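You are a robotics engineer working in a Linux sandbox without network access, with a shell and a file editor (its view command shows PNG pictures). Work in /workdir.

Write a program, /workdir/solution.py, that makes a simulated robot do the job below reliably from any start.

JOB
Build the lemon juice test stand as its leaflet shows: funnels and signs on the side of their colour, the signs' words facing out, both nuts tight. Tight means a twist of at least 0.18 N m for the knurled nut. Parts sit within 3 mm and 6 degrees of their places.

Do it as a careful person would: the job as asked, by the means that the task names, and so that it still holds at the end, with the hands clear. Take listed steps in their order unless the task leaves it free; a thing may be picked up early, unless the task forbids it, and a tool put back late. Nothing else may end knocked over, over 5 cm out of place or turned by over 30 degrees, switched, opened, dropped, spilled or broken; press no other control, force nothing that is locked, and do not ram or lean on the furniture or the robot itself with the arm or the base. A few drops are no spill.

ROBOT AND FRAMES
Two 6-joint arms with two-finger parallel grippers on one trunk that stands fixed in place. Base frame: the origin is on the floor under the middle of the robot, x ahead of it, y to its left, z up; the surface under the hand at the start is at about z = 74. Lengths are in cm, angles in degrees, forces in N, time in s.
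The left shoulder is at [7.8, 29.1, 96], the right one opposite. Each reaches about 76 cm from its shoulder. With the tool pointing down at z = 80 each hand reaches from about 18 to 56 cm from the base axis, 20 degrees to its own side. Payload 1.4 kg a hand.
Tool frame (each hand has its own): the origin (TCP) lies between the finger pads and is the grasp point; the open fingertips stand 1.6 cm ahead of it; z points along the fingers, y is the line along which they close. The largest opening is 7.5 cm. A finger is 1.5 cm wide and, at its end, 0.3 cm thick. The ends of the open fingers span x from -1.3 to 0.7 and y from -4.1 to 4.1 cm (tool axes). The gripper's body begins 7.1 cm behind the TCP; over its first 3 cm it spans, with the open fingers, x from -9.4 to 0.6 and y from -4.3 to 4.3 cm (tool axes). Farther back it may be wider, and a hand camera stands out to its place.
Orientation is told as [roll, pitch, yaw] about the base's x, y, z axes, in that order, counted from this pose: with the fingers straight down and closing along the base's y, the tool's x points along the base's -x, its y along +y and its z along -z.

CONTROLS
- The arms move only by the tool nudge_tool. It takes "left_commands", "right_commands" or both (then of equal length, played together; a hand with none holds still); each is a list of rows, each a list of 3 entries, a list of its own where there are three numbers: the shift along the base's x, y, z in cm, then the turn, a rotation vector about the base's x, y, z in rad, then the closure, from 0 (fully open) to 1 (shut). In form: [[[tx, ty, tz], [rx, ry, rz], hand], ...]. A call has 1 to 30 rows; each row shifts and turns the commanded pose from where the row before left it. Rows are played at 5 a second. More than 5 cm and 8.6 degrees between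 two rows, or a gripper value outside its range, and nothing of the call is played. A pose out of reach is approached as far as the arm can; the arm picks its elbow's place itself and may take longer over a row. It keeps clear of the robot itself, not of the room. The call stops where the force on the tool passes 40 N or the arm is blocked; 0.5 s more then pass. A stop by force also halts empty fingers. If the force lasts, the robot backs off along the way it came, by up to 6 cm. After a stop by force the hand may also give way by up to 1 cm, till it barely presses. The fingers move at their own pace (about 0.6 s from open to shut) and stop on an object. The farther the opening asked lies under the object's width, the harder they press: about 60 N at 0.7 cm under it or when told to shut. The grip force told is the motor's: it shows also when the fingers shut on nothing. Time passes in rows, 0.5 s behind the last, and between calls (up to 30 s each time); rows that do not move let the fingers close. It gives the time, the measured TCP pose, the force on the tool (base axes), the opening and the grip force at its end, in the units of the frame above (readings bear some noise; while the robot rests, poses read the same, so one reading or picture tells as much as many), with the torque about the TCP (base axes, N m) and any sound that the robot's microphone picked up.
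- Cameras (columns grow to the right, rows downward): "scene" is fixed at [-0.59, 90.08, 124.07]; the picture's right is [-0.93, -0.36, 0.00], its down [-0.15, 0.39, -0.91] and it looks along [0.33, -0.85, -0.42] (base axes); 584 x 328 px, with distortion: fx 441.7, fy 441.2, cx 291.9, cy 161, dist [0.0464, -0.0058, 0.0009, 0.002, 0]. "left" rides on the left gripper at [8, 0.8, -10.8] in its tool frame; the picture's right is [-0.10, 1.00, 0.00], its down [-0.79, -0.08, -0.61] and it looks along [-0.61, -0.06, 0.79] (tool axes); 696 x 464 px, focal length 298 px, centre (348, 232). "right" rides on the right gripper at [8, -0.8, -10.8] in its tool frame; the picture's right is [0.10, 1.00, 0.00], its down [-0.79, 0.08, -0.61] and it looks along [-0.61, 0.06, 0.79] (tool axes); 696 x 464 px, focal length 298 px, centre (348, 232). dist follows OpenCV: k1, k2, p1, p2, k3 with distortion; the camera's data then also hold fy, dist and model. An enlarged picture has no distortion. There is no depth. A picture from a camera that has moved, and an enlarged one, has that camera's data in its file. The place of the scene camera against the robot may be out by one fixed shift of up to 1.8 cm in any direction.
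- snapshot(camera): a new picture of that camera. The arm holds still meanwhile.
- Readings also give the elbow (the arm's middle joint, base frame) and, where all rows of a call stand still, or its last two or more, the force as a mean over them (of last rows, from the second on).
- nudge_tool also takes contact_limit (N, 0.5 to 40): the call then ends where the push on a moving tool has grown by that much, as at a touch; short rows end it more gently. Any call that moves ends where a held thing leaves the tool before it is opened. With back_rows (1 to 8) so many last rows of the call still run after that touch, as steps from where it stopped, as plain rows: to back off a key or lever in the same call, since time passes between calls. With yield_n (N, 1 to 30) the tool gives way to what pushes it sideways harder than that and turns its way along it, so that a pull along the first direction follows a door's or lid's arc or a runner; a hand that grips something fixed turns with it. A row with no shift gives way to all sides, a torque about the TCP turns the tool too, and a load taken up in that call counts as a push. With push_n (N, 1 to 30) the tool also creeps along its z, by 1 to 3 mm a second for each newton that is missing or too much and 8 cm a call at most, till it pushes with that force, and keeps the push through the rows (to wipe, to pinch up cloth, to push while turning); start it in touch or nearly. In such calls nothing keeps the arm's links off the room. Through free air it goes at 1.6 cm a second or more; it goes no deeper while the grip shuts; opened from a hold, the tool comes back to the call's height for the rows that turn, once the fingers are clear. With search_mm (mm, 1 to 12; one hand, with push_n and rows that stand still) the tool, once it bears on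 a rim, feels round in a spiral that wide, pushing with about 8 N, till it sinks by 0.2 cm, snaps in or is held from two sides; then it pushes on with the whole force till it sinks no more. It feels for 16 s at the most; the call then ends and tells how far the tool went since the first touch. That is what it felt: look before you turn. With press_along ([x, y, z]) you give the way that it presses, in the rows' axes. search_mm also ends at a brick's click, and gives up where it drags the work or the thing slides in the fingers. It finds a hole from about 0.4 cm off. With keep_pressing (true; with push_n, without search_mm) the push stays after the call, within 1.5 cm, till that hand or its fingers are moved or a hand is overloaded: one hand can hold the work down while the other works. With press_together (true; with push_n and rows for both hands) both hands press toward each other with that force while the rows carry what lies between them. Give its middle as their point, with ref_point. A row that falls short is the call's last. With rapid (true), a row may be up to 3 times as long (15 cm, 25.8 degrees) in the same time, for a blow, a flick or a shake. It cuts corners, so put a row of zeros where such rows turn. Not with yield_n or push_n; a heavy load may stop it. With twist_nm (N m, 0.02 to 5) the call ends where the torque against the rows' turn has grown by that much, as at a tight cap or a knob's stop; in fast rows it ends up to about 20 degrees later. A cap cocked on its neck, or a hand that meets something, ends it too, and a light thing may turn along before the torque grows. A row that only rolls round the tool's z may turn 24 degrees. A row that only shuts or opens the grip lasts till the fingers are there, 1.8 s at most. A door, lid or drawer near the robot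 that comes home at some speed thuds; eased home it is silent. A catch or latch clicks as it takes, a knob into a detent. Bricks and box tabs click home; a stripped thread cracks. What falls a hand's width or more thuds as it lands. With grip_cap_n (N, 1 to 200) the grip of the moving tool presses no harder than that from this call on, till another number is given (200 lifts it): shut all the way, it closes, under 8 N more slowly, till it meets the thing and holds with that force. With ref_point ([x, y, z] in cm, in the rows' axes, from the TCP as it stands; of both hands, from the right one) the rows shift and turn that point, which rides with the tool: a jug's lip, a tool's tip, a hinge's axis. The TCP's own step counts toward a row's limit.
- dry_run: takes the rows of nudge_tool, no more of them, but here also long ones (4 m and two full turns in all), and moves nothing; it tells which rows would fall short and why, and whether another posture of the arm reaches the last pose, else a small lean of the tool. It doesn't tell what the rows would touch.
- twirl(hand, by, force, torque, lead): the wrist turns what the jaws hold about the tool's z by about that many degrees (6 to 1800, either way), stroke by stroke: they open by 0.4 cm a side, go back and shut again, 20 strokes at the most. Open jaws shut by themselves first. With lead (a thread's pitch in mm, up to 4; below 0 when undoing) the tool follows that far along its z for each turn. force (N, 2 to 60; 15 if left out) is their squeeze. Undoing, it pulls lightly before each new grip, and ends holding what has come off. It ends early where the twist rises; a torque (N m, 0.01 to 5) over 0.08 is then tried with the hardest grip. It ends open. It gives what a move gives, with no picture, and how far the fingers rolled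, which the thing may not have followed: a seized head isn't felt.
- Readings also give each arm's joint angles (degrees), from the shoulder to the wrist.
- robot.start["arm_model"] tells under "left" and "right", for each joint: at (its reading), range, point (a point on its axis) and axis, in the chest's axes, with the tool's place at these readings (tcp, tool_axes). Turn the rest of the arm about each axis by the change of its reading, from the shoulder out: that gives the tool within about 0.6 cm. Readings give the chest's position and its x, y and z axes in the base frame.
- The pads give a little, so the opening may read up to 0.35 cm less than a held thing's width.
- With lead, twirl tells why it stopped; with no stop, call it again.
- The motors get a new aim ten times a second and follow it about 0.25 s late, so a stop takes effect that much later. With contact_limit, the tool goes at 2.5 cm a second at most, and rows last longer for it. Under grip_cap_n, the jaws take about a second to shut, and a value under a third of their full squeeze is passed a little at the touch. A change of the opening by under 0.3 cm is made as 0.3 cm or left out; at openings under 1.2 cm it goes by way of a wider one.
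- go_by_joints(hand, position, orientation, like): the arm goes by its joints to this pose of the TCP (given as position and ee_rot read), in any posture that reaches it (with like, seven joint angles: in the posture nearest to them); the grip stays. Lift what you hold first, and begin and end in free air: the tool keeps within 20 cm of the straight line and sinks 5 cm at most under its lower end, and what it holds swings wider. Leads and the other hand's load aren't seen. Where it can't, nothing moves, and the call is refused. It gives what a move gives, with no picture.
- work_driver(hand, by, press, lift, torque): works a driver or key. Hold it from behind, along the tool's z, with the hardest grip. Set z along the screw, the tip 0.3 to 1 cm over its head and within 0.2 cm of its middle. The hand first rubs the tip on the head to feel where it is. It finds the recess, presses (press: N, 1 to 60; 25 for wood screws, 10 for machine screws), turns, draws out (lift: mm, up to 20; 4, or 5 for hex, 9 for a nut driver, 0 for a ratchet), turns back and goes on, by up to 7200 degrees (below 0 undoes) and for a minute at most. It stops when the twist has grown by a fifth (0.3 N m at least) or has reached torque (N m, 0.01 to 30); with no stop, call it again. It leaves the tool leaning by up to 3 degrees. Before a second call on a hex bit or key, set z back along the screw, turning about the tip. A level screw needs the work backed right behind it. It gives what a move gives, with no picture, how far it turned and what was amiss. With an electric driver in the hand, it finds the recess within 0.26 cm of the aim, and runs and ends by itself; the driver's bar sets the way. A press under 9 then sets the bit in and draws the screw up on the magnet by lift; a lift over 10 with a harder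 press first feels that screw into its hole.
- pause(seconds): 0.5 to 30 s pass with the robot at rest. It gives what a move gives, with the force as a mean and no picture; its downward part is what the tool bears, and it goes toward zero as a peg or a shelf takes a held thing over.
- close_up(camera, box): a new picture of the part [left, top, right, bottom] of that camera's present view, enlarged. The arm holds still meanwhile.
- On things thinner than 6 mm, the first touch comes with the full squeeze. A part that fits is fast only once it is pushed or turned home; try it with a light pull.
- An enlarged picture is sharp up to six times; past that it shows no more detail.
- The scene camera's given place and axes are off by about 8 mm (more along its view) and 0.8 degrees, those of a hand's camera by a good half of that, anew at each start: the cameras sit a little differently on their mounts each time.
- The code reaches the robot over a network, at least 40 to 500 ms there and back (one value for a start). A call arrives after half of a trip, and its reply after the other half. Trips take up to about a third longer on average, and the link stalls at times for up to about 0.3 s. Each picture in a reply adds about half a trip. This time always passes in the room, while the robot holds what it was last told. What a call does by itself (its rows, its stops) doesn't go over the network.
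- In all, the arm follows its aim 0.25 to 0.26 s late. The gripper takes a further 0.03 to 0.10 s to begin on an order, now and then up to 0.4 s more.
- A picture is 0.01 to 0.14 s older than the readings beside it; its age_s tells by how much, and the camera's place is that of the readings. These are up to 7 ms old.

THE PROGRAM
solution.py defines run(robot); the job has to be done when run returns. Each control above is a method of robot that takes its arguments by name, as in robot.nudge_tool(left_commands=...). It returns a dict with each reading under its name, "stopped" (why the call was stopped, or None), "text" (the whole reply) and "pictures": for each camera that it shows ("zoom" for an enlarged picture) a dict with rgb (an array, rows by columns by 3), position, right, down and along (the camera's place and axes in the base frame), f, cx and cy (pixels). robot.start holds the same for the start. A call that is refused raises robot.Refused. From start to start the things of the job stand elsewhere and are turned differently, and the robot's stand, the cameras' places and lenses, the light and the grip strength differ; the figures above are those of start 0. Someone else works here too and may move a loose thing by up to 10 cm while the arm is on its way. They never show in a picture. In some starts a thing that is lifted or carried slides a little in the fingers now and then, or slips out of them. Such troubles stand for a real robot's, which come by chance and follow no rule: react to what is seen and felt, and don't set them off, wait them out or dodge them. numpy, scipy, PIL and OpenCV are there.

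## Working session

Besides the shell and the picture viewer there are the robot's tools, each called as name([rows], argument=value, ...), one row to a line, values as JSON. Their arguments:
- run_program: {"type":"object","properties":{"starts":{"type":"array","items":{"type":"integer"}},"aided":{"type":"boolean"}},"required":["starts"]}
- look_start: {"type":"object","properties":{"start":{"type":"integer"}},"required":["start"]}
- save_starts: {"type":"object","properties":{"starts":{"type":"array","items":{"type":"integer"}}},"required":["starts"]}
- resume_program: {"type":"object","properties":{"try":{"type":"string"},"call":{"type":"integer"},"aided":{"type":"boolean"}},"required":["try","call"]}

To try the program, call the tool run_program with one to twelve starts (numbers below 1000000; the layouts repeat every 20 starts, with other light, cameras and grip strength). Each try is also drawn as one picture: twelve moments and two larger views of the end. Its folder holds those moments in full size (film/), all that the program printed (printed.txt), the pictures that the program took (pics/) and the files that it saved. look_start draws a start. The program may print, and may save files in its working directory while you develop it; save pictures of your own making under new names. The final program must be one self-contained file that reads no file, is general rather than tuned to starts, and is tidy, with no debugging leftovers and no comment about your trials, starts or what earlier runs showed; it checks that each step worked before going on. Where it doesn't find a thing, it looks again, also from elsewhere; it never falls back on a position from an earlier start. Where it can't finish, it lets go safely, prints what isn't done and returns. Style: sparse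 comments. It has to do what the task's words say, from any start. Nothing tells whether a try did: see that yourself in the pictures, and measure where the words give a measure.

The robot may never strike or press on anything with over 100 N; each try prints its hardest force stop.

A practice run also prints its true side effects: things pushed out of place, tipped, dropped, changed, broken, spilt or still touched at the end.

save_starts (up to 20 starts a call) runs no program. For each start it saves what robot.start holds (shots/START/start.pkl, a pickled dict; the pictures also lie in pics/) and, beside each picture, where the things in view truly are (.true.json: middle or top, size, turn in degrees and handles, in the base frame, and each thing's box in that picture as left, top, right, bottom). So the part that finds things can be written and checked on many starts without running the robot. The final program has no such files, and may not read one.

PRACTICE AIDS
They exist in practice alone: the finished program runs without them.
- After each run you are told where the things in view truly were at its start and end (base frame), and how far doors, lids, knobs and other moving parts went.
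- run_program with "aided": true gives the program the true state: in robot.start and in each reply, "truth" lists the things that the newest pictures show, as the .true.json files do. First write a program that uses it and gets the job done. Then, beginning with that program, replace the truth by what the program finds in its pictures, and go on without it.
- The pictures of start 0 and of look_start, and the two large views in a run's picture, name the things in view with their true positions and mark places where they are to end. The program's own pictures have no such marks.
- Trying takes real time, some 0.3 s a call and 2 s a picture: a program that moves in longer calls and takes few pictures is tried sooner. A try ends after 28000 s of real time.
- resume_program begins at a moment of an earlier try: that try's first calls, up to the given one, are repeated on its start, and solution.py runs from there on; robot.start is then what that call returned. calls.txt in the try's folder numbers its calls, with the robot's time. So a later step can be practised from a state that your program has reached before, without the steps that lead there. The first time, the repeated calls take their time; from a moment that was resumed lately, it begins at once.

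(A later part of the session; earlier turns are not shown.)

```bash
cd /workdir && cat src/k_job.py dev/rec.py dev/n1.py mk.py show.py; cat dev/lab.py; cat /tmp/t4.py
```

```text
# ---------------------------------------------------------------- the job

class Seat:
    """A place in the stand: on top of its supports, at an offset in the first one's frame."""

    def __init__(self, room, kind, side):
        self.room, self.kind, self.side = room, kind, side
        self.colour = ("red" if side > 0 else "blue") if kind in ("sign", "funnel") else kind
        self.part = None

    def below(self, kind, side=None):
        return next(s.part for s in self.room.seats if s.kind == kind and side in (None, s.side))

    @property
    def support(self):
        if self.kind in ("nut", "funnel"):
            return self.below("bridge")
        if self.kind in ("sieve", "cone"):
            return self.below("funnel" if self.kind == "sieve" else "sieve", self.side)
        return self.room.parts[0]

    def pose(self):
        slab, T, s = self.room.parts[0].pose, self.support.pose, self.side
        if self.kind in ("nut", "funnel"):
            T = T @ turn(Z, 180 * (abs(yaw_of(inv(slab) @ T)) > 90))
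        x, y, rim = dict(
            sign=(SLOT_X, SLOT_Y, SLAB_TOP), glass=(RING_X, ROW_Y, SLAB_TOP), post=(SOCKET_X, ROW_Y, SLAB_TOP),
            bridge=(0, ROW_Y, SLAB_TOP - DEPTH["post"] + POST_TOP), nut=(SOCKET_X, 0, POST_TOP - POST_WOOD),
            funnel=(RING_X, 0, BRIDGE_TOP), sieve=(0, 0, FUNNEL_TOP), cone=(0, 0, 3.2))[self.kind]
        T = T @ shift(s * x, y, rim - DEPTH[self.kind])
        return standing(*T[:3, 3], yaw_of(slab)) if self.kind == "sieve" else T


def fill(room, seat):
    free = [p for p in room.parts if (p.kind, p.colour) == (seat.kind, seat.colour) and not p.done]
    part = min(free, key=lambda p: norm(p.pose[:2, 3] - seat.pose()[:2, 3]))
    for _ in range(6):
        stops = [] if part.kind in ("sign", "post", "bridge") else free_poses(room, part)
        fussy = (lambda tools: (180 - lean_of(tools)) / 2) if part.kind == "nut" else None
        legs = plan(room, part, turned(seat.pose(), part.shape.period), stops, lift_for(part), fussy)
        arm, grasp, goal = legs[0]
        say(room.robot.t, len(room.robot.log), part.name, seat.side, [(a.name, round(180 - lean_of(g.pose)), T[:2, 3]) for a, g, T in legs]) #dev
        try:
            if not pick(room, arm, part, grasp):
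                continue
            if len(legs) > 1:
                set_down(room, arm, goal)
                let_go(room, arm, grasp.opening)
                continue
            insert(room, arm, seat, goal)
        except Trouble as trouble:
            if "left the tool" not in str(trouble):
                raise
            say('    DROP', (arm.tool @ arm.load[1])[:3, 3]) #dev
            part.pose = standing(*(arm.tool @ arm.load[1])[:2, 3])
            arm.load = None
            arm.grip(FULL_OPENING)
            find_again(room, arm, part)
            continue
        let_go(room, arm, grasp.opening)
        fit = fit_standing(room, part, [room.look(arm, corners_of(part))])
        part.pose, part.done, seat.part = fit.pose, True, part
        say('    result', step_to(seat.pose(), part.pose)) #dev
        return


def build(room):
    for seat in room.seats:
        if seat.part is None:
            fill(room, seat)
            checkpoint(room, f'{seat.kind}{seat.side}') #dev


def run(robot):
    room = Room(robot)
    survey(room)
    room.seats = [Seat(room, kind, side) for kind in ("sign", "glass", "post", "bridge", "nut", "funnel", "sieve", "cone")
                  for side in ((0,) if kind == "bridge" else (1, -1))]
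    checkpoint(room, 'survey') #dev
    build(room)
import pickle, time, base64, zlib, traceback, io
np.set_printoptions(precision=2, suppress=True, linewidth=220)
def say(*a):
    print(*[str(x).replace('array(','').replace('np.float64','') for x in a],file=open('say.txt','a'))
class Rec:
    def __init__(s,robot,base=0):
        s._r=robot;s.start=robot.start;s.Refused=robot.Refused;s.log=[None]*base+[('start',{},s.strip(robot.start))];s.t=0;s.views=[]
    def strip(s,r):
        r=dict(r)
        if 'pictures' in r: r['pictures']={k:{a:b for a,b in p.items() if a!='rgb'} for k,p in r['pictures'].items()}
        return r
    def __getattr__(s,name):
        if name.startswith('__'): raise AttributeError(name)
        def f(**kw):
            try: r=getattr(s._r,name)(**kw)
            except s.Refused as e:
                s.log.append((name,kw,{'refused':str(e)}));say('   REFUSED',len(s.log)-1,e);raise
            s.log.append((name,kw,s.strip(r)));s.t=r.get('time_s',s.t);s.last=r
            if r.get('stopped'): say('   STOP',len(s.log)-1,r['stopped'])
            for l in r.get('text','').split('\n'):
                if 'sound' in l or 'heard' in l: say('   SOUND',len(s.log)-1,l)
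            return r
        return f
    def save(s): pickle.dump(s.log,open('log.pkl','wb'))
class _P(pickle.Pickler):
    def persistent_id(s,o):
        if isinstance(o,type) and globals().get(o.__name__) is o and o.__module__==Room.__module__: return ('c',o.__name__)
        if type(o).__name__=='Rec': return ('r',)
        if isinstance(o,Shape):
            for k,v in SHAPES.items():
                if v is o: return ('s',k)
def dumps(o):
    b=io.BytesIO();_P(b).dump(o);return b.getvalue()
def loads(data,robot):
    class U(pickle.Unpickler):
        def persistent_load(s,p): return robot if p[0]=='r' else globals()[p[1]] if p[0]=='c' else SHAPES[p[1]]
    return U(io.BytesIO(data)).load()
class Halt(BaseException): pass
STOP_AT=None;STATE=None
def checkpoint(room,name):
    n=len(room.robot.log)-1
    open(f'ck_{n:04d}_{name}.pkl','wb').write(dumps(room));say('CK',n,name,room.robot.t,round(time.time()-T0))
    if name==STOP_AT: raise Halt()
T0=time.time()
_Fit=Fit
class Fit(_Fit):
    def __init__(s,shape,guess,spread,views,others=(),*a,**k):
        super().__init__(shape,guess,spread,views,others,*a,**k)
        kind=[n for n,v in SHAPES.items() if v is shape]
        if kind and REC and all(hasattr(v,'call') for v in views):
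            with open('fits.pkl','ab') as f: f.write(dumps(dict(kind=kind[0],guess=guess,spread=s.spread,pose=s.pose,match=s.match,others=[(o.corners,T) for o,T in others],views=[dict(call=v.call,f=v.f,centre=v.centre,pose=v.pose,hands=[(o.corners,T) for o,T in v.hands]) for v in views])))
_look=Room.look
def _looked(room,arm,points=None):
    v=_look(room,arm,points);v.call=len(room.robot.log)-1;cv2.imwrite(f'p{v.call}.png',v.rgb[:,:,::-1]);return v
Room.look=_looked
REC=None
_run=run
def run(robot):
    global REC
    REC=r=Rec(robot,STATE[0] if STATE else 0)
    try:
        if STATE: resumed(loads(zlib.decompress(base64.b64decode(STATE[1])),r))
        else: _run(r)
    except Halt: pass
    except Exception:
        say(traceback.format_exc());print(traceback.format_exc()[-600:])
    finally: r.save()
def truth(*names):
    for l in REC.log[:-6:-1]:
        if l and l[2].get('truth'):
            T=l[2]['truth'];T=T['things'] if isinstance(T,dict) and 'things' in T else T
            say('    TRUE',[tuple(v for k,v in t.items() if k not in('box','size','foot_top_z')) for t in T if any(n in t['name'] for n in names)]);return
def fresh(room):
    for a in room.arms:
        if not hasattr(a,'gain'): a.gain,a.bias,a.threshold=np.ones(6),np.zeros(6),np.full((2,6),1.35)
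def resumed(room): fresh(room);build(room)
def resumed(room):
    fresh(room)
    for p in room.parts: p.shape=SHAPES[p.kind]
    for seat in room.seats:
        if seat.kind in('post','bridge'): fill(room,seat)
    checkpoint(room,'bridge')
    seat=[s for s in room.seats if s.kind=='nut' and s.side==-1][0]
    fill(room,seat);nut=seat.part
    arm,hold,start,span=widest_sweep(room,nut);say(arm.name,lean_of(hold),start,span)
    at=lambda h:standing(*nut.pose[:3,3],h)@hold
    arm.opening=3.8;room.travel(arm,arm.joints(shift(z=3)@at(start)))
    def see():
        v=[room.look(arm),room.look(arm,corners_of(nut))]
        fit_support(room,seat.support,v);f=fit_standing(room,nut,v[1:]);nut.pose=upright(f.pose);say('   gap',step_to(seat.pose(),f.pose)[:3]+[0,0,.6]);truth('nut')
    see();arm.line(at(start))
    for rep in range(20):
        if rep%3==0: see()
        arm.grip(0,15)
        h,r=swing(arm,nut,hold,start,start-span,5,1.5 if rep<2 else 0,twist_nm=.2)
        say('stroke',rep,round(start-h),arm.width,r[arm.name+'_torque'],step_to(at(h),arm.tool)[:3])
        nut.pose=shift(z=-(start-h)*PITCH/360)@nut.pose
        arm.relax();arm.grip(3.8)
        swing(arm,nut,hold,h,start,5)
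        if r['stopped']: break
    see()
    for F,tw in((15,.12),(15,.2),(15,.3),(25,.3),(25,.45),(60,.6),(60,.9),(60,1.3)):
        arm.grip(0,F)
        h,r=swing(arm,nut,hold,start,start-40,1.,0,twist_nm=tw)
        say('final',F,tw,round(start-h,1),r[arm.name+'_torque'],arm.command-arm.q)
        arm.relax();arm.grip(3.8);swing(arm,nut,hold,h,start,3);room.look(arm,corners_of(nut));truth('nut','slab')
"""python3 mk.py [final] [stop=NAME] [from=RUN:CALL[:START]] [extra.py]"""
import sys,glob,base64,zlib,re
src=''.join(open(f).read() for f in sorted(glob.glob('src/*.py')))
if 'final' in sys.argv:
    src=''.join(l for l in src.splitlines(True) if not l.rstrip().endswith('#dev')).rstrip()+'\n'
else:
    src+='\n'+open('dev/rec.py').read()
    for a in sys.argv[1:]:
        if a.startswith('stop='): src+=f'STOP_AT={a[5:]!r}\n'
        elif a.startswith('from='):
            r,c,*s=a[5:].split(':');f=glob.glob(f'runs/{int(r):03d}_start{s[0] if s else "*"}/ck_{int(c):04d}_*.pkl')[0];print(f)
            src+=f'STATE=({int(c)},{base64.b64encode(zlib.compress(open(f,"rb").read()))!r})\n'
        else: src+=open(a).read()
compile(src,'solution.py','exec');open('solution.py','w').write(src)
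exec(open('/workdir/dev/lab.py').read())
a=sys.argv[1].split(':');d=rundir(*a);calls=[int(c) for c in sys.argv[2:]]
show(d,calls,cols=min(len(calls),2 if len(calls)<=4 else 3),w=900 if len(calls)<=4 else 620)
import sys,glob,os,pickle,time
sys.path.insert(0,'/workdir')
for _f in sorted(glob.glob('/workdir/src/*.py')): exec(compile(open(_f).read(),_f,'exec'))
from mont import mont
from lay import things
np.set_printoptions(precision=2,suppress=True,linewidth=200)
class Fake: pass
def rundir(n,s=None): return glob.glob(f'/workdir/runs/{int(n):03d}_start{"*" if s is None else s}')[0]
def survey_data(d,cal=True):
    r=Fake();r.start=pickle.load(open(d+'/log.pkl','rb'))[0][2];room=Room(r);A={a.name:a for a in room.arms};V=[]
    for p in pickle.load(open(d+'/views.pkl','rb')):
        a=A[p['arm']];a.q=a.command=p['posture'];V.append(View(p,a,[]))
    def repose():
        for v in V: T=v.arm.tool_at(v.posture);v.set_pose(T@v.arm.camera_mount());v.hands=hand_solids(T,7.5)
    repose()
    if os.path.exists(d+'/cal.pkl'): S,F=pickle.load(open(d+'/cal.pkl','rb'))
    else:
        S=[(i,v.inverse@f.pose) for i,v in enumerate(V[:18]) for f in [slab_in(v)] if f];F={a.name:fingers_in([v for v in V if v.arm is a]) for a in room.arms}
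        pickle.dump((S,F),open(d+'/cal.pkl','wb'))
    S=[(V[i],T) for i,T in S];F={A[k]:f for k,f in F.items()}
    slab=calibrate(room.arms,S,F);repose()
    return room,V,S,F,slab
def overlay(view,shape,T,E=None,size=420,pad=15,col=(0,255,0)):
    if E is None:
        eye=apply(inv(T),view.eye);E=shape.outline(eye)
        for s in shape.solids: E=E[~s.hides(eye,E[:,:3],-.04)]
    u=view.project(apply(T,E[:,:3]));lo=u.min(0)-pad;hi=u.max(0)+pad;k=min(size*1.5/(hi-lo)[0],size/(hi-lo)[1]);c=(lo+hi)/2
    o=np.array([size*.75,size/2])-c*k
    im=cv2.warpAffine((255*(view.rgb[:,:,::-1]/255.)**.75).astype(np.uint8),np.array([[k,0,o[0]],[0,k,o[1]]]),(int(size*1.5),size),flags=cv2.INTER_CUBIC)
    for p in u*k+o: cv2.circle(im,(int(p[0]*16),int(p[1]*16)),14,col,-1,cv2.LINE_AA,4)
    return im
KIND={'marble slab':'slab','funnel bridge':'bridge','square post':'post','test glass':'glass','knurled nut':'nut','pip sieve':'sieve','reamer cone':'cone','post holder':'rack'}
def true_parts(i,slab=None,T=None):
    out=[]
    for t in (T or things(i%20)):
        n=t['name'];k=KIND.get(n) or n.split()[1];P=standing(t['centre'][0],t['centre'][1],t['foot_top_z'][0],t['yaw'])
        if k=='funnel': P=P@shift(y=.95)
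        out.append(Part(k,P,None if n in KIND else n.split()[0]))
    if slab is not None:
        D=slab@inv([p for p in out if p.kind=='slab'][0].pose)
        for p in out: p.pose=D@p.pose
    return out
import io
def fits(d):
    class U(pickle.Unpickler):
        def persistent_load(s,p): return None if p[0]=='r' else globals()[p[1]] if p[0]=='c' else SHAPES[p[1]]
    f=open(d+'/fits.pkl','rb');out=[]
    while True:
        try: out.append(U(f).load())
        except EOFError: return out
def ck(d,call):
    class U(pickle.Unpickler):
        def persistent_load(s,p): return None if p[0]=='r' else globals()[p[1]] if p[0]=='c' else SHAPES[p[1]]
    return U(open(glob.glob(f'{d}/ck_{call:04d}_*')[0],'rb')).load()
def view_of(d,v):
    V=View.__new__(View);f=f'{d}/p{v["call"]}.png'
    V.rgb=cv2.imread(f)[:,:,::-1].copy();V.size=np.array(V.rgb.shape[1::-1]);V.f=v['f'];V.centre=v['centre'];V.set_pose(v['pose']);V.hands=[(Solid(c),T) for c,T in v['hands']];V.call=v['call'];return V
def refit(d,F,**k): return Fit(SHAPES[F['kind']],F['guess'],k.pop('spread',F['spread']),[view_of(d,v) for v in F['views']],[(Solid(c),T) for c,T in F['others']],**k)
def show(d,calls,out='v/a.png',cols=3,w=620):
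    """pictures with the visible edge samples of all fits made on them"""
    FS=fits(d);ims=[]
    for c in calls:
        im=None
        for F in FS:
            for v in F['views']:
                if v['call']!=c: continue
                V=view_of(d,v)
                if im is None: im=cv2.resize((255*(V.rgb[:,:,::-1]/255.)**.75).astype(np.uint8),None,fx=1.5,fy=1.5,interpolation=cv2.INTER_CUBIC)
                f=Fit.__new__(Fit);f.shape=SHAPES[F['kind']];f.views=[V];f.blockers=[[(Solid(c_),T) for c_,T in F['others']]+V.hands]
                E=f.samples(F['pose'])[0]
                for p in (V.project(apply(F['pose'],E[:,:3]))+.5)*1.5-.5: cv2.circle(im,(int(p[0]*16),int(p[1]*16)),30,(0,255,0) if F['match']>.3 else (255,0,255),-1,cv2.LINE_AA,4)
        if im is None: im=cv2.imread(f'{d}/p{c}.png')
        cv2.putText(im,str(c),(5,30),0,1,(0,255,255),2);ims.append(im)
    mont(ims,out,cols,w)
def dims(make,p0,recs,sig=.1,iters=5,widths=(.2,.15,.1,.07,.05),loose=1.):
    """recs: (dir, fit record). Joint Gauss-Newton on the shape's parameters and all poses."""
    names=list(p0);p=np.array([p0[n] for n in names],float);p_0=p.copy();mk=lambda p:make(**dict(zip(names,p)))
    D=[]
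    for d,F in recs:
        f=Fit.__new__(Fit);f.views=[view_of(d,v) for v in F['views']][-1:];f.guess=F['pose'];f.spread=F['spread']*loose;f.images=[v.smooth() for v in f.views]
        f.blockers=[[(Solid(c),T) for c,T in F['others']]+v.hands for v in f.views];f.z=np.zeros(6);D.append(f)
    for width in widths:
      for rep in range(2):
        S=mk(p);Sp=[mk(p+1e-3*e) for e in np.eye(len(p))];H=np.eye(len(p))/sig**2;g=-(p-p_0)/sig**2;keep=[];ms=[]
        for f in D:
            v=f.views[0];poses=f.pose_at(f.z+np.vstack([np.zeros(6),1e-3*np.eye(6)]));T=poses[0];eye=apply(inv(T),v.eye);E=S.outline(eye);m=np.ones(len(E),bool)
            for so in S.solids: m&=~so.hides(eye,E[:,:3],-.04)
            P=apply(T,E[:,:3]);m&=v.inside(v.project(P),5)&v.sees(P,f.blockers[0],-.1)
            u,n=f.across(v,poses,E[m]);sc=v.scale(T[:3,3]);reach=max(width*sc,2);off,w=f.nearest_edges(f.images[0],u[0],n[0],reach);noise=np.hypot(.5,.015*sc)
            A=((u[1:]-u[0])*n[0]).sum(-1).T/1e-3/noise;b=off/noise
            B=np.array([((v.project(apply(T,o[m,:3]))-u[0])*n[0]).sum(-1)/1e-3/noise if len(o)==len(m) else 0*b for o in (s.outline(eye) for s in Sp)]).T
            w2=.3*w/(1+(b/(reach/noise/2.5))**2);Haa=A.T@(A*w2[:,None])+np.eye(6);Hab=A.T@(B*w2[:,None]);ga=A.T@(w2*b)-f.z;K=np.linalg.inv(Haa)
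            H+=B.T@(B*w2[:,None])-Hab.T@K@Hab;g+=B.T@(w2*b)-Hab.T@K@ga;keep.append((K,Hab,ga));ms.append(np.mean(w*np.exp(-.5*(b/1.5)**2)))
        dp=np.linalg.solve(H,g);p=p+dp
        for f,(K,Hab,ga) in zip(D,keep): f.z=f.z+K@(ga-Hab@dp)
    print({n:(round(float(x),3),round(float(s),3)) for n,x,s in zip(names,p,np.sqrt(np.diag(np.linalg.inv(H))))},np.array(ms))
    return mk(p),D
def recs(kind,runs,least=.3):
    return [(rundir(*(r if isinstance(r,tuple) else (r,))),F) for r in runs for F in fits(rundir(*(r if isinstance(r,tuple) else (r,)))) if F['kind']==kind and F['match']>least]
def show_dims(S,D,idx,cols=3):
    mont([overlay(D[i].views[0],S,D[i].pose_at(D[i].z)) for i in idx],'v/a.png',cols,620)
def motion_log(d,room=None):
    """per nudge call and arm: (call, arm, commands, q before, q after)"""
    L=pickle.load(open(d+'/log.pkl','rb'));k=next(i for i,l in enumerate(L) if l)
    if room is None: r=Fake();r.start=L[k][2];room=Room(r)
    out=[]
    for i,(name,kw,r) in list(enumerate(L))[k+1:] if not k else [(i,L[i]) for i in range(k+1,len(L))]:
        if name!='nudge_tool' or 'refused' in r: continue
        for a in room.arms:
            rows=kw.get(a.name+'_commands')
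            if rows:
                T=forward(a.side,a.command);C=[a.command]
                for t,w,_ in rows: T=moved(T,np.r_[t,np.degrees(w)]);C.append(inverse(a.side,T))
                q0=a.q.copy();a.command=C[-1];a.read(r,r['stopped']);out.append((i,a,np.array(C),q0,a.q.copy()))
    return out
exec(open('/workdir/dev/lab.py').read())
import sys
def seats(slab):
    S=[]
    for s,c in((1,'red'),(-1,'blue')): S.append(('sign',c,slab@shift(s*SLOT_X,SLOT_Y,1.0)))
    for k,x,z in(('glass',RING_X,1.6),('post',SOCKET_X,.4)):
        for s in(1,-1): S.append((k,None,slab@shift(s*x,ROW_Y,z)))
    S.append(('bridge',None,slab@shift(0,ROW_Y,12.2)))
    for s in(1,-1): S.append(('nut',None,slab@shift(s*SOCKET_X,ROW_Y,14.2)))
    for s,c in((1,'red'),(-1,'blue')): S.append(('funnel',c,slab@shift(s*RING_X,ROW_Y,11.4)))
    for k,z in(('sieve',15.9),('cone',16.5)):
        for s in(1,-1): S.append((k,None,slab@shift(s*RING_X,ROW_Y,z)))
    return S
for i in map(int,sys.argv[1:]):
    r=Fake();r.start=pickle.load(open(f'shots/{i}/start.pkl','rb'));room=Room(r);room.fixtures=[];room.parts=P=true_parts(i)
    b=[p for p in P if p.colour=='blue' and p.kind=='sign'][0];P.append(Part('rack',b.pose@shift(-4.4,3.15,-1.4)))
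    slab=[p for p in P if p.kind=='slab'][0];room.table=(slab.pose[0,3]-26,100,-53,56)
    for k,c,T in seats(slab.pose):
        t=time.time();p=min([p for p in P if p.kind==k and not p.done and (c is None or p.colour==c)],key=lambda p:norm(p.pose[:2,3]-T[:2,3]))
        try:
            pl=plan(room,p,turned(T,p.shape.period),[] if k in('sign','post') else free_poses(room,p),lift=3.5,fussy=(lambda T:(180-lean_of(T))/2) if k=='nut' else None)
            print(i,p.name,round(time.time()-t,1),[(a.name[0],int(180-lean_of(g.pose)+.5),P_[:2,3].round().tolist(),int(leeway(a.joints(P_@g.pose)))) for a,g,P_ in pl])
        except Trouble as e: print(i,p.name,e)
        p.pose=T;p.done=True
```

View /workdir/start0/pics/000_scene.png

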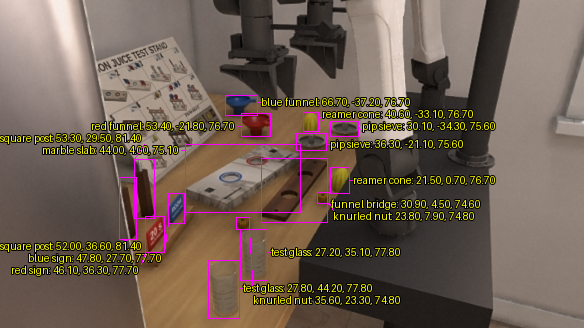

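```bash
cd /workdir && ls -t v | head -60; ls runs; cat lay.py; cat mont.py; cat shots/0/pics/*scene*.true.json | head -60; cat runs/027_start0/say.txt | tail -90
```

```text
a.png
lay.png
sc1.png
sc0.png
002_start1
003_start11
004_start0
005_start0
005_start14
006_start0
007_start0
008_start0
009_start0
010_start0
011_start0
012_start0
013_start0
014_start0
015_start0
016_start5
017_start0
017_start13
018_start0
018_start10
018_start13
018_start8
019_start0
020_start0
021_start0
022_start0
023_start0
024_start0
025_start0
026_start0
027_start0
import json,pickle,numpy as np,cv2
def things(i):
    out={}
    for c in ('scene','left','right'):
        for t in json.load(open(f'shots/{i}/pics/000_{c}.true.json'))['things']:
            out[(t['name'],tuple(t['centre']))]=t
    return sorted(out.values(),key=lambda t:t['name'])
if __name__=='__main__':
  ims=[]
  for i in range(20):
    d=pickle.load(open(f'shots/{i}/start.pkl','rb'))
    T=things(i)
    print(i,len(T),d['left_position'],d['left_ee_rot'],d['right_position'],d['right_ee_rot'],T[0]['foot_top_z'][0])
    S=3.5
    im=np.full((280,420,3),255,np.uint8)
    P=lambda x,y:(int(210-y*S),int(280-x*S))
    for t in T:
        c=t['centre'];s=t['size'];a=np.radians(t['yaw'])
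        R=np.array([[np.cos(a),-np.sin(a)],[np.sin(a),np.cos(a)]])
        pts=np.array([P(*(np.array(c[:2])+R@np.array([u*s[0]/2,v*s[1]/2]))) for u,v in((1,1),(1,-1),(-1,-1),(-1,1))])
        n=t['name']
        col=(0,0,255) if 'red' in n else (255,0,0) if 'blue' in n else (0,200,200) if 'cone' in n else (0,140,200) if 'nut' in n else (0,160,0) if 'glass' in n else (0,0,0)
        cv2.polylines(im,[pts],True,col,1)
        cv2.line(im,P(*c[:2]),P(*(np.array(c[:2])+R@np.array([s[0]/2,0]))),col,1)
    for y in(30,-30): cv2.circle(im,P(6,y),4,(0,0,0),-1); cv2.circle(im,P(6,y),int(50*S),(200,200,200),1)
    cv2.putText(im,str(i),(5,20),0,0.7,(0,0,0),2)
    ims.append(im)
  cv2.imwrite('v/lay.png',np.vstack([np.hstack(ims[r*4:r*4+4]) for r in range(5)]))
import sys,cv2,numpy as np,glob
def mont(files,out,cols=3,w=620):
    ims=[]
    for f in files:
        im=cv2.imread(f) if isinstance(f,str) else f
        h=int(w*464/696);s=min(w/im.shape[1],h/im.shape[0]);im=cv2.resize(im,None,fx=s,fy=s,interpolation=cv2.INTER_AREA if s<1 else cv2.INTER_CUBIC)
        c=np.zeros((h,w,3),np.uint8);c[:im.shape[0],:im.shape[1]]=im[:h,:w]
        if isinstance(f,str): cv2.putText(c,f.split('/')[-1][:-4],(4,16),0,0.55,(0,255,0),1)
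        ims.append(c)
    while len(ims)%cols: ims.append(np.zeros_like(ims[0]))
    cv2.imwrite(out,np.vstack([np.hstack(ims[i:i+cols]) for i in range(0,len(ims),cols)]))
if __name__=='__main__':
    mont(sys.argv[4:],sys.argv[1],int(sys.argv[2]),int(sys.argv[3]))
{"time_s": 0.0, "things": [{"name": "marble slab", "centre": [44.0, 4.0, 75.1], "size": [29.6, 12.0, 2.2], "yaw": -101.0, "tilt": 0, "foot_top_z": [74.0, 76.2], "box": [185, 144, 300, 212]}, {"name": "funnel bridge", "centre": [30.9, 4.5, 74.6], "size": [28.4, 5.6, 1.2], "yaw": -90.0, "tilt": 0, "foot_top_z": [74.0, 75.2], "box": [261, 158, 327, 222]}, {"name": "square post", "centre": [52.0, 36.6, 81.4], "size": [1.8, 1.8, 14.0], "yaw": -79.0, "tilt": 0, "foot_top_z": [74.4, 88.4], "box": [119, 177, 136, 239]}, {"name": "test glass", "centre": [27.8, 44.2, 77.8], "size": [4.4, 4.4, 7.6], "yaw": -43.0, "tilt": 0, "foot_top_z": [74.0, 81.6], "box": [208, 260, 239, 318]}, {"name": "blue sign", "centre": [47.8, 27.7, 77.7], "size": [5.6, 0.4, 4.6], "yaw": -79.0, "tilt": 0, "foot_top_z": [75.4, 80.0], "box": [168, 193, 184, 223]}, {"name": "blue funnel", "centre": [66.7, -37.2, 76.7], "size": [8.5, 10.4, 5.4], "yaw": -74.0, "tilt": 0, "foot_top_z": [74.0, 79.4], "box": [225, 95, 257, 115]}, {"name": "pip sieve", "centre": [36.3, -21.1, 75.6], "size": [8.6, 8.6, 3.2], "yaw": 177.0, "tilt": 0, "foot_top_z": [74.0, 77.2], "box": [296, 133, 326, 150]}, {"name": "reamer cone", "centre": [21.5, 0.7, 76.7], "size": [4.8, 4.8, 5.4], "yaw": 163.0, "tilt": 0, "foot_top_z": [74.0, 79.4], "box": [330, 167, 349, 193]}, {"name": "square post", "centre": [53.3, 29.5, 81.4], "size": [1.8, 1.8, 14.0], "yaw": -79.0, "tilt": 0, "foot_top_z": [74.4, 88.4], "box": [134, 159, 154, 218]}, {"name": "test glass", "centre": [27.2, 35.1, 77.8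], "size": [4.4, 4.4, 7.6], "yaw": 159.0, "tilt": 0, "foot_top_z": [74.0, 81.6], "box": [240, 229, 267, 280]}, {"name": "red sign", "centre": [46.1, 36.3, 77.7], "size": [5.6, 0.4, 4.6], "yaw": -79.0, "tilt": 0, "foot_top_z": [75.4, 80.0], "box": [145, 216, 164, 252]}, {"name": "red funnel", "centre": [53.4, -21.8, 76.7], "size": [8.5, 10.4, 5.4], "yaw": -118.0, "tilt": 0, "foot_top_z": [74.0, 79.4], "box": [241, 113, 270, 136]}, {"name": "pip sieve", "centre": [30.1, -34.3, 75.6], "size": [8.6, 8.6, 3.2], "yaw": -23.0, "tilt": 0, "foot_top_z": [74.0, 77.2], "box": [330, 121, 358, 136]}, {"name": "reamer cone", "centre": [40.6, -33.1, 76.7], "size": [4.8, 4.8, 5.4], "yaw": -130.0, "tilt": 0, "foot_top_z": [74.0, 79.4], "box": [303, 112, 318, 131]}, {"name": "knurled nut", "centre": [35.6, 23.3, 74.8], "size": [2.6, 2.6, 1.6], "yaw": -103.0, "tilt": 0, "foot_top_z": [74.0, 75.6], "box": [236, 217, 249, 229]}, {"name": "knurled nut", "centre": [23.8, 7.9, 74.8], "size": [2.6, 2.6, 1.6], "yaw": 1.0, "tilt": 0, "foot_top_z": [74.0, 75.6], "box": [317, 192, 329, 203]}]}    base slab 0.86 0.66 267 [ 0.06  0.01  0.24  0.11 -0.02 -0.12]
    aside 0.83 0.69 328 [ 0.17 -0.01  0.02  2.37  0.32  0.31]
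    seen [ 0.19 -0.03 -0.06  0.12  0.59  0.23]
    TRUE [('funnel bridge', [45.1, 3.7, 87.0], -100.0, 0)]
    see bridge 0.81 0.79 143 [-0.08 -0.    0.01 -1.13  0.19 -0.27]
    result [ -0.04   0.01  -0.03   0.65   0.04 179.67]
CK 165 bridge 305.8 98
305.8 166 nut -1 [('left', 0, [46.22, 16.29]))]
    see nut 0.84 0.77 83 [ 0.18 -0.05 -0.12  0.08  0.13  0.  ]
    came [-0.07  0.02  0.01  0.13 -0.02 -0.1 ]
     trim 0 [-0.01 -0.03 -0.04  0.1  -0.1  -0.2 ]
    width 2.51
    held nut 0.92 0.87 64 [-0.05  0.01  0.01  0.13  0.04  0.  ]
    held nut 0.9 0.85 64 [-0.01 -0.    0.01  0.03 -0.15  0.  ]
    held nut 0.92 0.89 64 [-0.01  0.    0.01 -0.02 -0.12 -0.  ]
    base bridge 0.86 0.72 67 [-0.02 -0.13 -0.13  1.05  0.13  0.21]
    came [0.07 0.09 0.34 0.23 0.21 0.07]
     trim 1 [-0.04 -0.03  0.06 -0.02 -0.37 -0.15]
    held nut 0.93 0.87 64 [-0.   -0.    0.   -0.    0.03  0.  ]
    base bridge 0.9 0.8 57 [-0.   -0.08 -0.03  0.03 -0.04 -0.01]
     trim 3 [-0.01 -0.03 -0.05  0.27 -0.46 -0.1 ]
    probe 0.4 [-0.01  0.   -0.1  -0.15  0.88  0.08]
    down [ 0.04  0.   -0.05 -0.14  0.85  0.08]
    held nut 0.92 0.87 64 [-0.   -0.   -0.01  0.15 -0.72 -0.  ]
    base bridge 0.9 0.75 58 [ 0.02  0.05 -0.06 -0.03 -0.04 -0.15]
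    seen [-0.05 -0.01 -0.07  0.55  0.54  0.21]
    TRUE [('knurled nut', [47.4, 15.9, 89.0], -23.0, 1), ('knurled nut', [23.8, 7.9, 74.8], 1.0, 0)]
    see nut 0.79 0.69 84 [-0.16  0.12 -0.01 -0.1   0.03 -0.  ]
    result [  -0.23    0.08   -0.01   -0.42   -0.29 -179.78]
left 180.0 75.0 180
    base bridge 0.82 0.51 68 [ 0.02  0.13  0.02  0.37 -0.09  0.13]
    see nut 0.85 0.77 83 [ 0.15  0.04  0.04  0.07  0.08 -0.  ]
   gap [-0.06 -0.01  0.53]
    TRUE [('knurled nut', [47.3, 16.0, 89.0], -23.0, 0), ('knurled nut', [23.8, 7.9, 74.8], 1.0, 0)]
    base bridge 0.84 0.65 53 [-0.06 -0.15 -0.05 -0.19 -0.09 -0.08]
    see nut 0.86 0.77 84 [-0.03 -0.14 -0.06 -0.08  0.06  0.  ]
   gap [-0.05  0.    0.55]
    TRUE [('knurled nut', [47.3, 16.0, 89.0], -23.0, 0), ('knurled nut', [23.8, 7.9, 74.8], 1.0, 0)]
stroke 0 179 2.51 [0.07, 0.04, 0.06] [ 0.11  0.23 -0.21]
stroke 1 179 2.53 [0.07, 0.12, 0.07] [-0.12  0.04  0.17]
stroke 2 179 2.53 [0.07, 0.1, 0.1] [-0.04  0.05  0.21]
    base bridge 0.76 0.42 54 [ 0.03 -0.03  0.06 -0.2  -0.01 -0.14]
    see nut 0.86 0.78 84 [ 0.1   0.16  0.04 -0.01  0.02  0.  ]
   gap [-0.02  0.19  0.41]
    TRUE [('knurled nut', [47.4, 16.0, 88.8], 159.0, 0), ('knurled nut', [23.8, 7.9, 74.8], 1.0, 0)]
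stroke 3 179 2.54 [0.06, 0.09, 0.09] [-0.17 -0.02  0.23]
stroke 4 179 2.54 [0.06, 0.07, 0.08] [-0.09 -0.05  0.21]
stroke 5 179 2.54 [0.09, 0.11, 0.12] [-0.03 -0.07  0.2 ]
    base bridge 0.85 0.66 54 [ 0.    0.15 -0.01  0.23  0.04  0.01]
    see nut 0.83 0.73 84 [-0.02  0.01  0.02 -0.03  0.   -0.  ]
   gap [-0.04  0.06  0.25]
    TRUE [('knurled nut', [47.3, 16.0, 88.7], -16.0, 0), ('knurled nut', [23.8, 7.9, 74.8], 1.0, 0)]
stroke 6 179 2.54 [0.13, 0.07, 0.1] [-0.03 -0.06  0.13]
stroke 7 179 2.54 [0.07, 0.08, 0.09] [-0.03 -0.14  0.22]
stroke 8 179 2.53 [0.06, 0.1, 0.09] [-0.18 -0.18  0.27]
    base bridge 0.84 0.67 54 [-0.03 -0.01 -0.02 -0.01  0.01  0.1 ]
    see nut 0.81 0.69 84 [ 0.04 -0.02 -0.02 -0.06 -0.02  0.  ]
   gap [0.04 0.04 0.1 ]
    TRUE [('knurled nut', [47.4, 16.0, 88.5], 173.0, 0), ('knurled nut', [23.8, 7.9, 74.8], 1.0, 0)]
stroke 9 179 2.5 [0.05, 0.08, 0.1] [-0.09 -0.13  0.25]
stroke 10 179 2.37 [0.08, 0.07, 0.12] [-0.12 -0.07  0.25]
stroke 11 178 2.37 [-0.05, 0.08, 0.13] [0.02 0.14 0.24]
    base bridge 0.84 0.74 58 [-0.06  0.01  0.09 -0.44  0.08 -0.03]
    see nut 0.85 0.76 84 [-0.01 -0.01  0.05  0.01  0.01 -0.  ]
   gap [0.09 0.01 0.01]
    TRUE [('knurled nut', [47.3, 16.0, 88.4], 9.0, 0), ('knurled nut', [23.8, 7.9, 74.8], 1.0, 0)]
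   STOP 273 stopped in row 11 (left hand): the torque grew by the amount asked; the commanded pose is now the measured one
stroke 12 54 2.38 [0.05, -0.05, 0.02] [ 0.06 -0.28  0.29]
    base bridge 0.82 0.7 54 [-0.04 -0.01 -0.05 -0.1  -0.1   0.01]
    see nut 0.81 0.72 84 [-0.03 -0.01 -0.04 -0.07 -0.01  0.  ]
   gap [0.1  0.   0.01]
    TRUE [('knurled nut', [47.3, 16.0, 88.4], -43.0, 0), ('knurled nut', [23.8, 7.9, 74.8], 1.0, 0)]
   STOP 280 stopped in row 10 (left hand): the torque grew by the amount asked; the commanded pose is now the measured one
final 15 0.12 7.0 [0.11, -0.08, 0.08] [0.   0.02 0.01 0.   0.   0.  ]
    TRUE [('marble slab', [44.0, 4.0, 75.1], -101.0, 0), ('knurled nut', [47.4, 16.1, 88.4], -43.0, 0), ('knurled nut', [23.8, 7.9, 74.8], 1.0, 0)]
final 15 0.2 39.0 [0.02, 0.0, 0.18] [-0.8   1.91 -1.2   1.09  0.07  1.89]
    TRUE [('marble slab', [44.0, 4.0, 75.1], -101.0, 0), ('knurled nut', [47.4, 16.1, 88.4], -46.0, 0), ('knurled nut', [23.8, 7.9, 74.8], 1.0, 0)]
final 15 0.3 38.8 [-0.01, -0.06, 0.19] [-0.82  1.82 -0.99  0.87  0.08  2.09]
    TRUE [('marble slab', [44.0, 4.0, 75.1], -101.0, 0), ('knurled nut', [47.4, 16.1, 88.4], -48.0, 0), ('knurled nut', [23.8, 7.9, 74.8], 1.0, 0)]
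   STOP 300 stopped in row 19 (left hand): the torque grew by the amount asked; the commanded pose is now the measured one
final 25 0.3 16.4 [0.06, -0.04, 0.16] [0.   0.02 0.01 0.   0.   0.  ]
    TRUE [('marble slab', [44.0, 4.0, 75.1], -101.0, 0), ('knurled nut', [47.3, 16.1, 88.4], -50.0, 0), ('knurled nut', [23.8, 7.9, 74.8], 1.0, 0)]
final 25 0.45 38.1 [-0.06, 0.06, 0.31] [-0.76  2.21 -1.86  1.29  0.08  2.81]
    TRUE [('marble slab', [44.0, 4.0, 75.1], -101.0, 0), ('knurled nut', [47.4, 16.0, 88.4], -53.0, 0), ('knurled nut', [23.8, 7.9, 74.8], 1.0, 0)]
final 60 0.6 34.3 [-0.01, 0.03, 0.87] [-1.11  2.11 -1.52  0.98  0.07  6.23]
    TRUE [('marble slab', [44.0, 4.0, 75.1], -101.0, 0), ('knurled nut', [47.4, 16.1, 88.4], -69.0, 0), ('knurled nut', [23.8, 7.9, 74.8], 1.0, 0)]
final 60 0.9 35.4 [-0.06, -0.06, 0.74] [-1.    1.57 -0.67  0.55 -0.83  5.28]
    TRUE [('marble slab', [44.0, 4.0, 75.1], -101.0, 0), ('knurled nut', [47.3, 16.0, 88.4], -70.0, 0), ('knurled nut', [23.8, 7.9, 74.8], 1.0, 0)]
final 60 1.3 36.1 [-0.12, 0.01, 0.6] [-0.92  1.8  -0.77  0.56 -1.03  4.64]
    TRUE [('marble slab', [44.0, 4.0, 75.1], -101.0, 0), ('knurled nut', [47.4, 16.1, 88.4], -72.0, 0), ('knurled nut', [23.8, 7.9, 74.8], 1.0, 0)]
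```

```bash
cd /workdir && ls runs/002_start1/pics | head -60; ls runs/003_start11/pics | head -80; ls runs/005_start0/pics | head; ls runs/005_start14/pics | head -40; cat dev/e2.py dev/e3.py | head -60
```

```text
000_left.json
000_left.png
000_right.json
000_right.png
000_scene.json
000_scene.png
000_left.json
000_left.png
000_right.json
000_right.png
000_scene.json
000_scene.png
001_zoom.json
001_zoom.png
002_zoom.json
002_zoom.png
003_zoom.json
003_zoom.png
004_zoom.json
004_zoom.png
005_zoom.json
005_zoom.png
006_zoom.json
006_zoom.png
007_zoom.json
007_zoom.png
008_zoom.json
008_zoom.png
000_left.json
000_left.png
000_right.json
000_right.png
000_scene.json
000_scene.png
004_left.json
004_left.png
006_left.json
006_left.png
000_left.json
000_left.png
000_right.json
000_right.png
000_scene.json
000_scene.png
003_left.json
003_left.png
006_left.json
006_left.png
008_left.json
008_left.png
011_left.json
011_left.png
013_left.json
013_left.png
016_left.json
016_left.png
018_left.json
018_left.png
020_left.json
020_left.png
022_left.json
022_left.png
025_left.json
025_left.png
027_left.json
027_left.png
029_left.json
029_left.png
032_left.json
032_left.png
034_left.json
034_left.png
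036_left.json
036_left.png
039_left.json
039_left.png
041_left.json
041_left.png
def run(robot):
    b=Bot(robot)
    rng=np.random.default_rng(1)
    S=[t for t in robot.start['truth'] if t['name']=='marble slab'][0] if isinstance(robot.start['truth'],list) else None
    print(type(robot.start['truth']),S)
    X=np.array(S['centre'])+[0,0,1.1]
    try:
        for h in SG:
            o='left' if h=='right' else 'right'
            b.move(o,[25,-35*SG[o],100],toolR())
            n=0
            while n<36:
                yaw=rng.uniform(-60,60)+SG[h]*30;tilt=rng.uniform(-5,30);side=rng.uniform(-20,20)
                R=rot('z',yaw)@rot('x',side)@toolR(0,tilt)
                up=rng.uniform(5,20);d=CAM[h][1]@[0,-np.sin(np.radians(up)),np.cos(np.radians(up))]
                p=X+np.r_[rng.uniform(-4,4,2),0]-R@(CAM[h][0]+rng.uniform(27,38)*d)
                q=ik(h,p,R)
                if q is None or abs(q[4])>82 or abs(q[6])>105 or q[3]<25 or p[2]<88 or p[1]>14 or p[0]>50: continue
                n+=1
                b.move(h,p,R,hold=2);b.snap(h)
                if n%6==0:
                    for dv in ([.3,0,0],[0,.3,0],[-.6,0,0],[0,-.6,0]):
                        p=p+dv;b.move(h,p,R,hold=2);b.snap(h)
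            b.move(h,[30,-10*SG[h],100],toolR())
    finally: b.save()
def run(robot):
    b=Bot(robot)
    try:
        b.move('right',[25,-35,100],toolR())
        h='left'
        b.move(h,[46,14,86],toolR(-20,30),hold=2)
        q=ik(h,*b.cmd[h]);out=[]
        for j in (0,1,3,4,5,6):
            st=.08 if j==0 else .2
            for s,n in((1,22),(-1,26),(1,4)):
                for k in range(n):
                    q=q.copy();q[j]+=s*st
                    r=b.move(h,*fk(h,q))
                    out.append((j,q,b.pose(h),r[h+'_joint angles'],r[h+'_contact_force']))
        pickle.dump(out,open('out.pkl','wb'))
    finally: b.save()
```

View /workdir/v/lay.png

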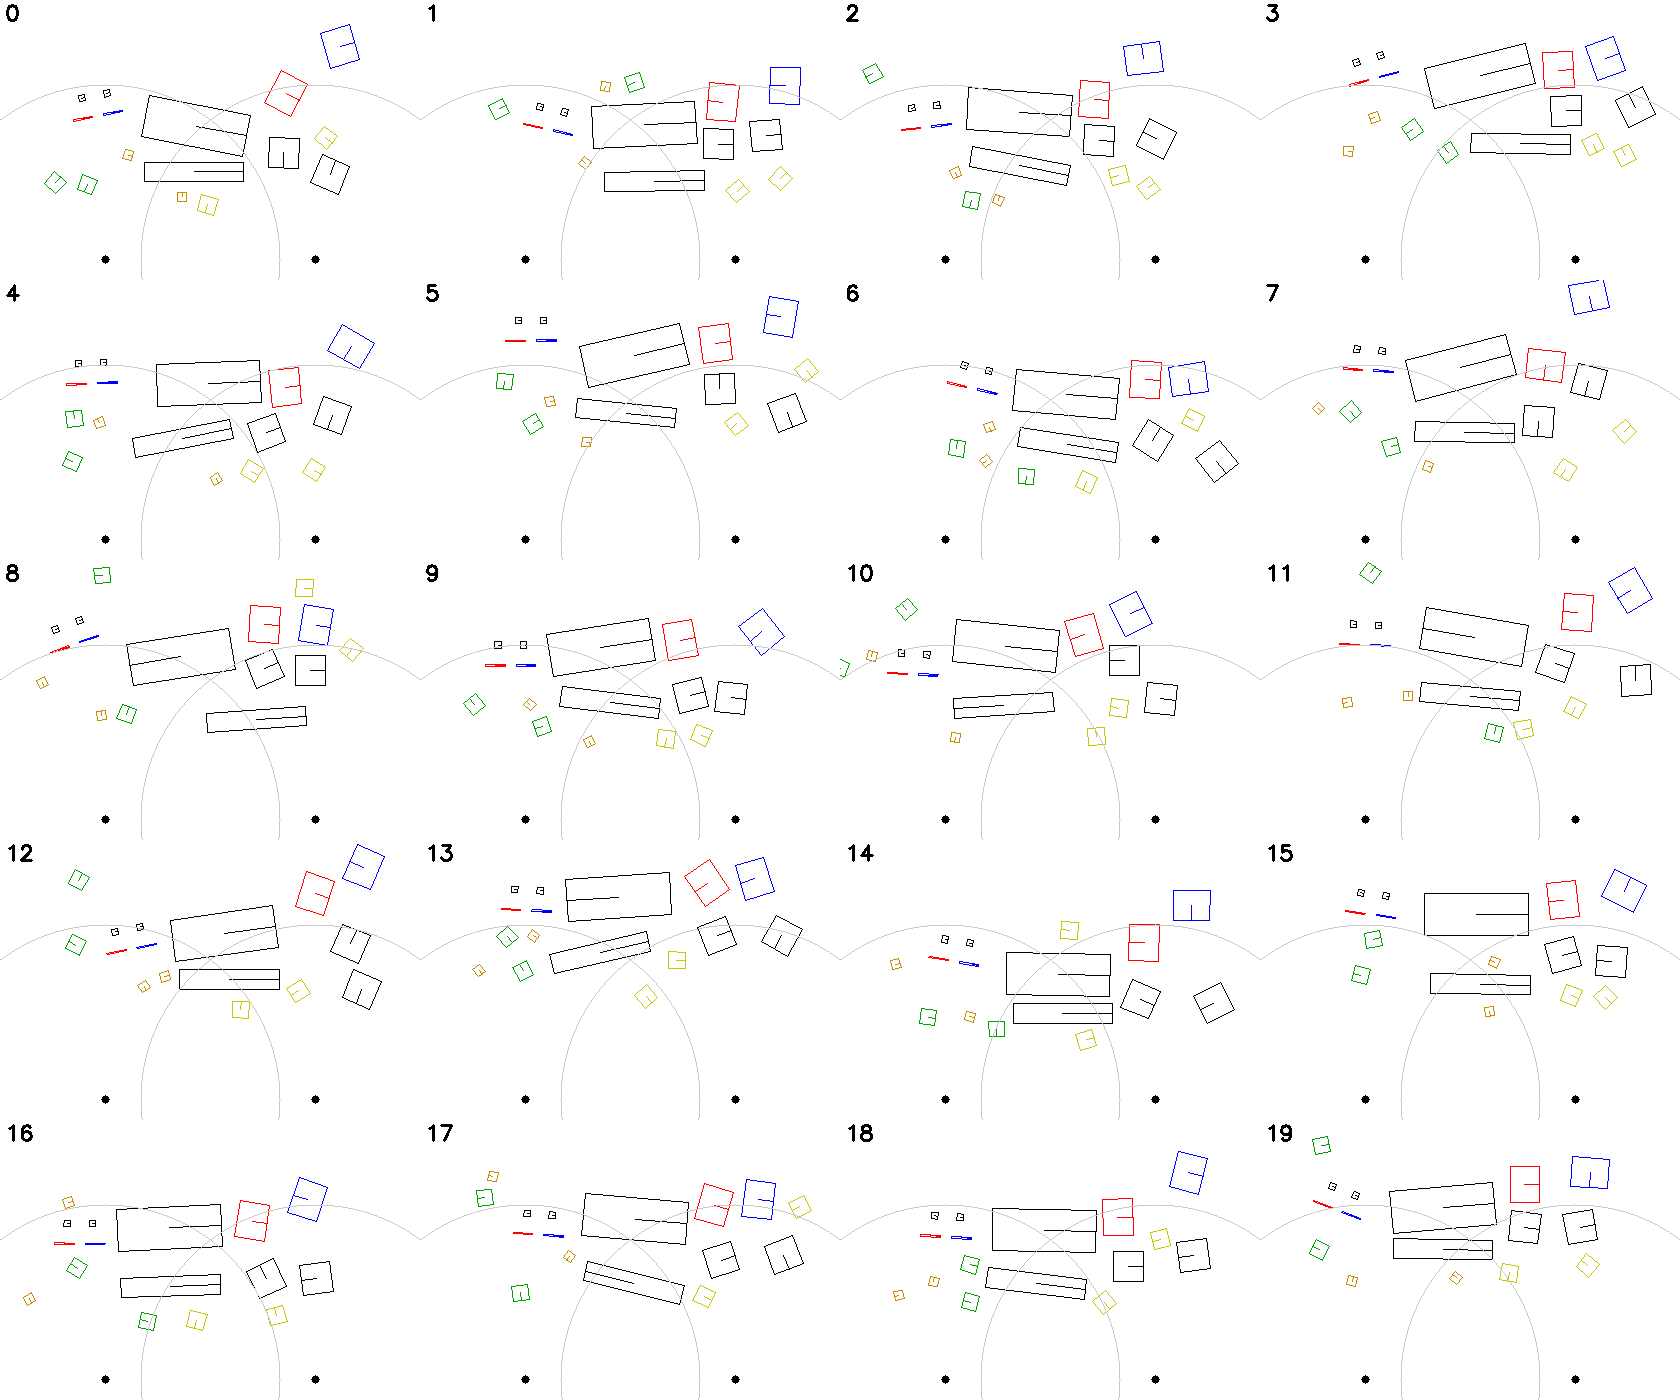

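```bash
cd /workdir && python3 mont.py v/a.png 3 620 runs/003_start11/pics/00[1-8]_zoom.png; ls runs/004_start0/pics runs/001* 2>/dev/null | head -50
```

```text
runs/004_start0/pics:
000_left.json
000_left.png
000_right.json
000_right.png
000_scene.json
000_scene.png
008_right.json
008_right.png
009_zoom.json
009_zoom.png
011_right.json
011_right.png
013_zoom.json
013_zoom.png
015_right.json
015_right.png
016_zoom.json
016_zoom.png
019_right.json
019_right.png
020_zoom.json
020_zoom.png
022_right.json
022_right.png
023_zoom.json
023_zoom.png
026_right.json
026_right.png
027_zoom.json
027_zoom.png
029_right.json
029_right.png
030_zoom.json
030_zoom.png
034_left.json
034_left.png
035_zoom.json
035_zoom.png
038_left.json
038_left.png
039_zoom.json
039_zoom.png
041_left.json
041_left.png
042_zoom.json
042_zoom.png
045_left.json
045_left.png
046_zoom.json
```

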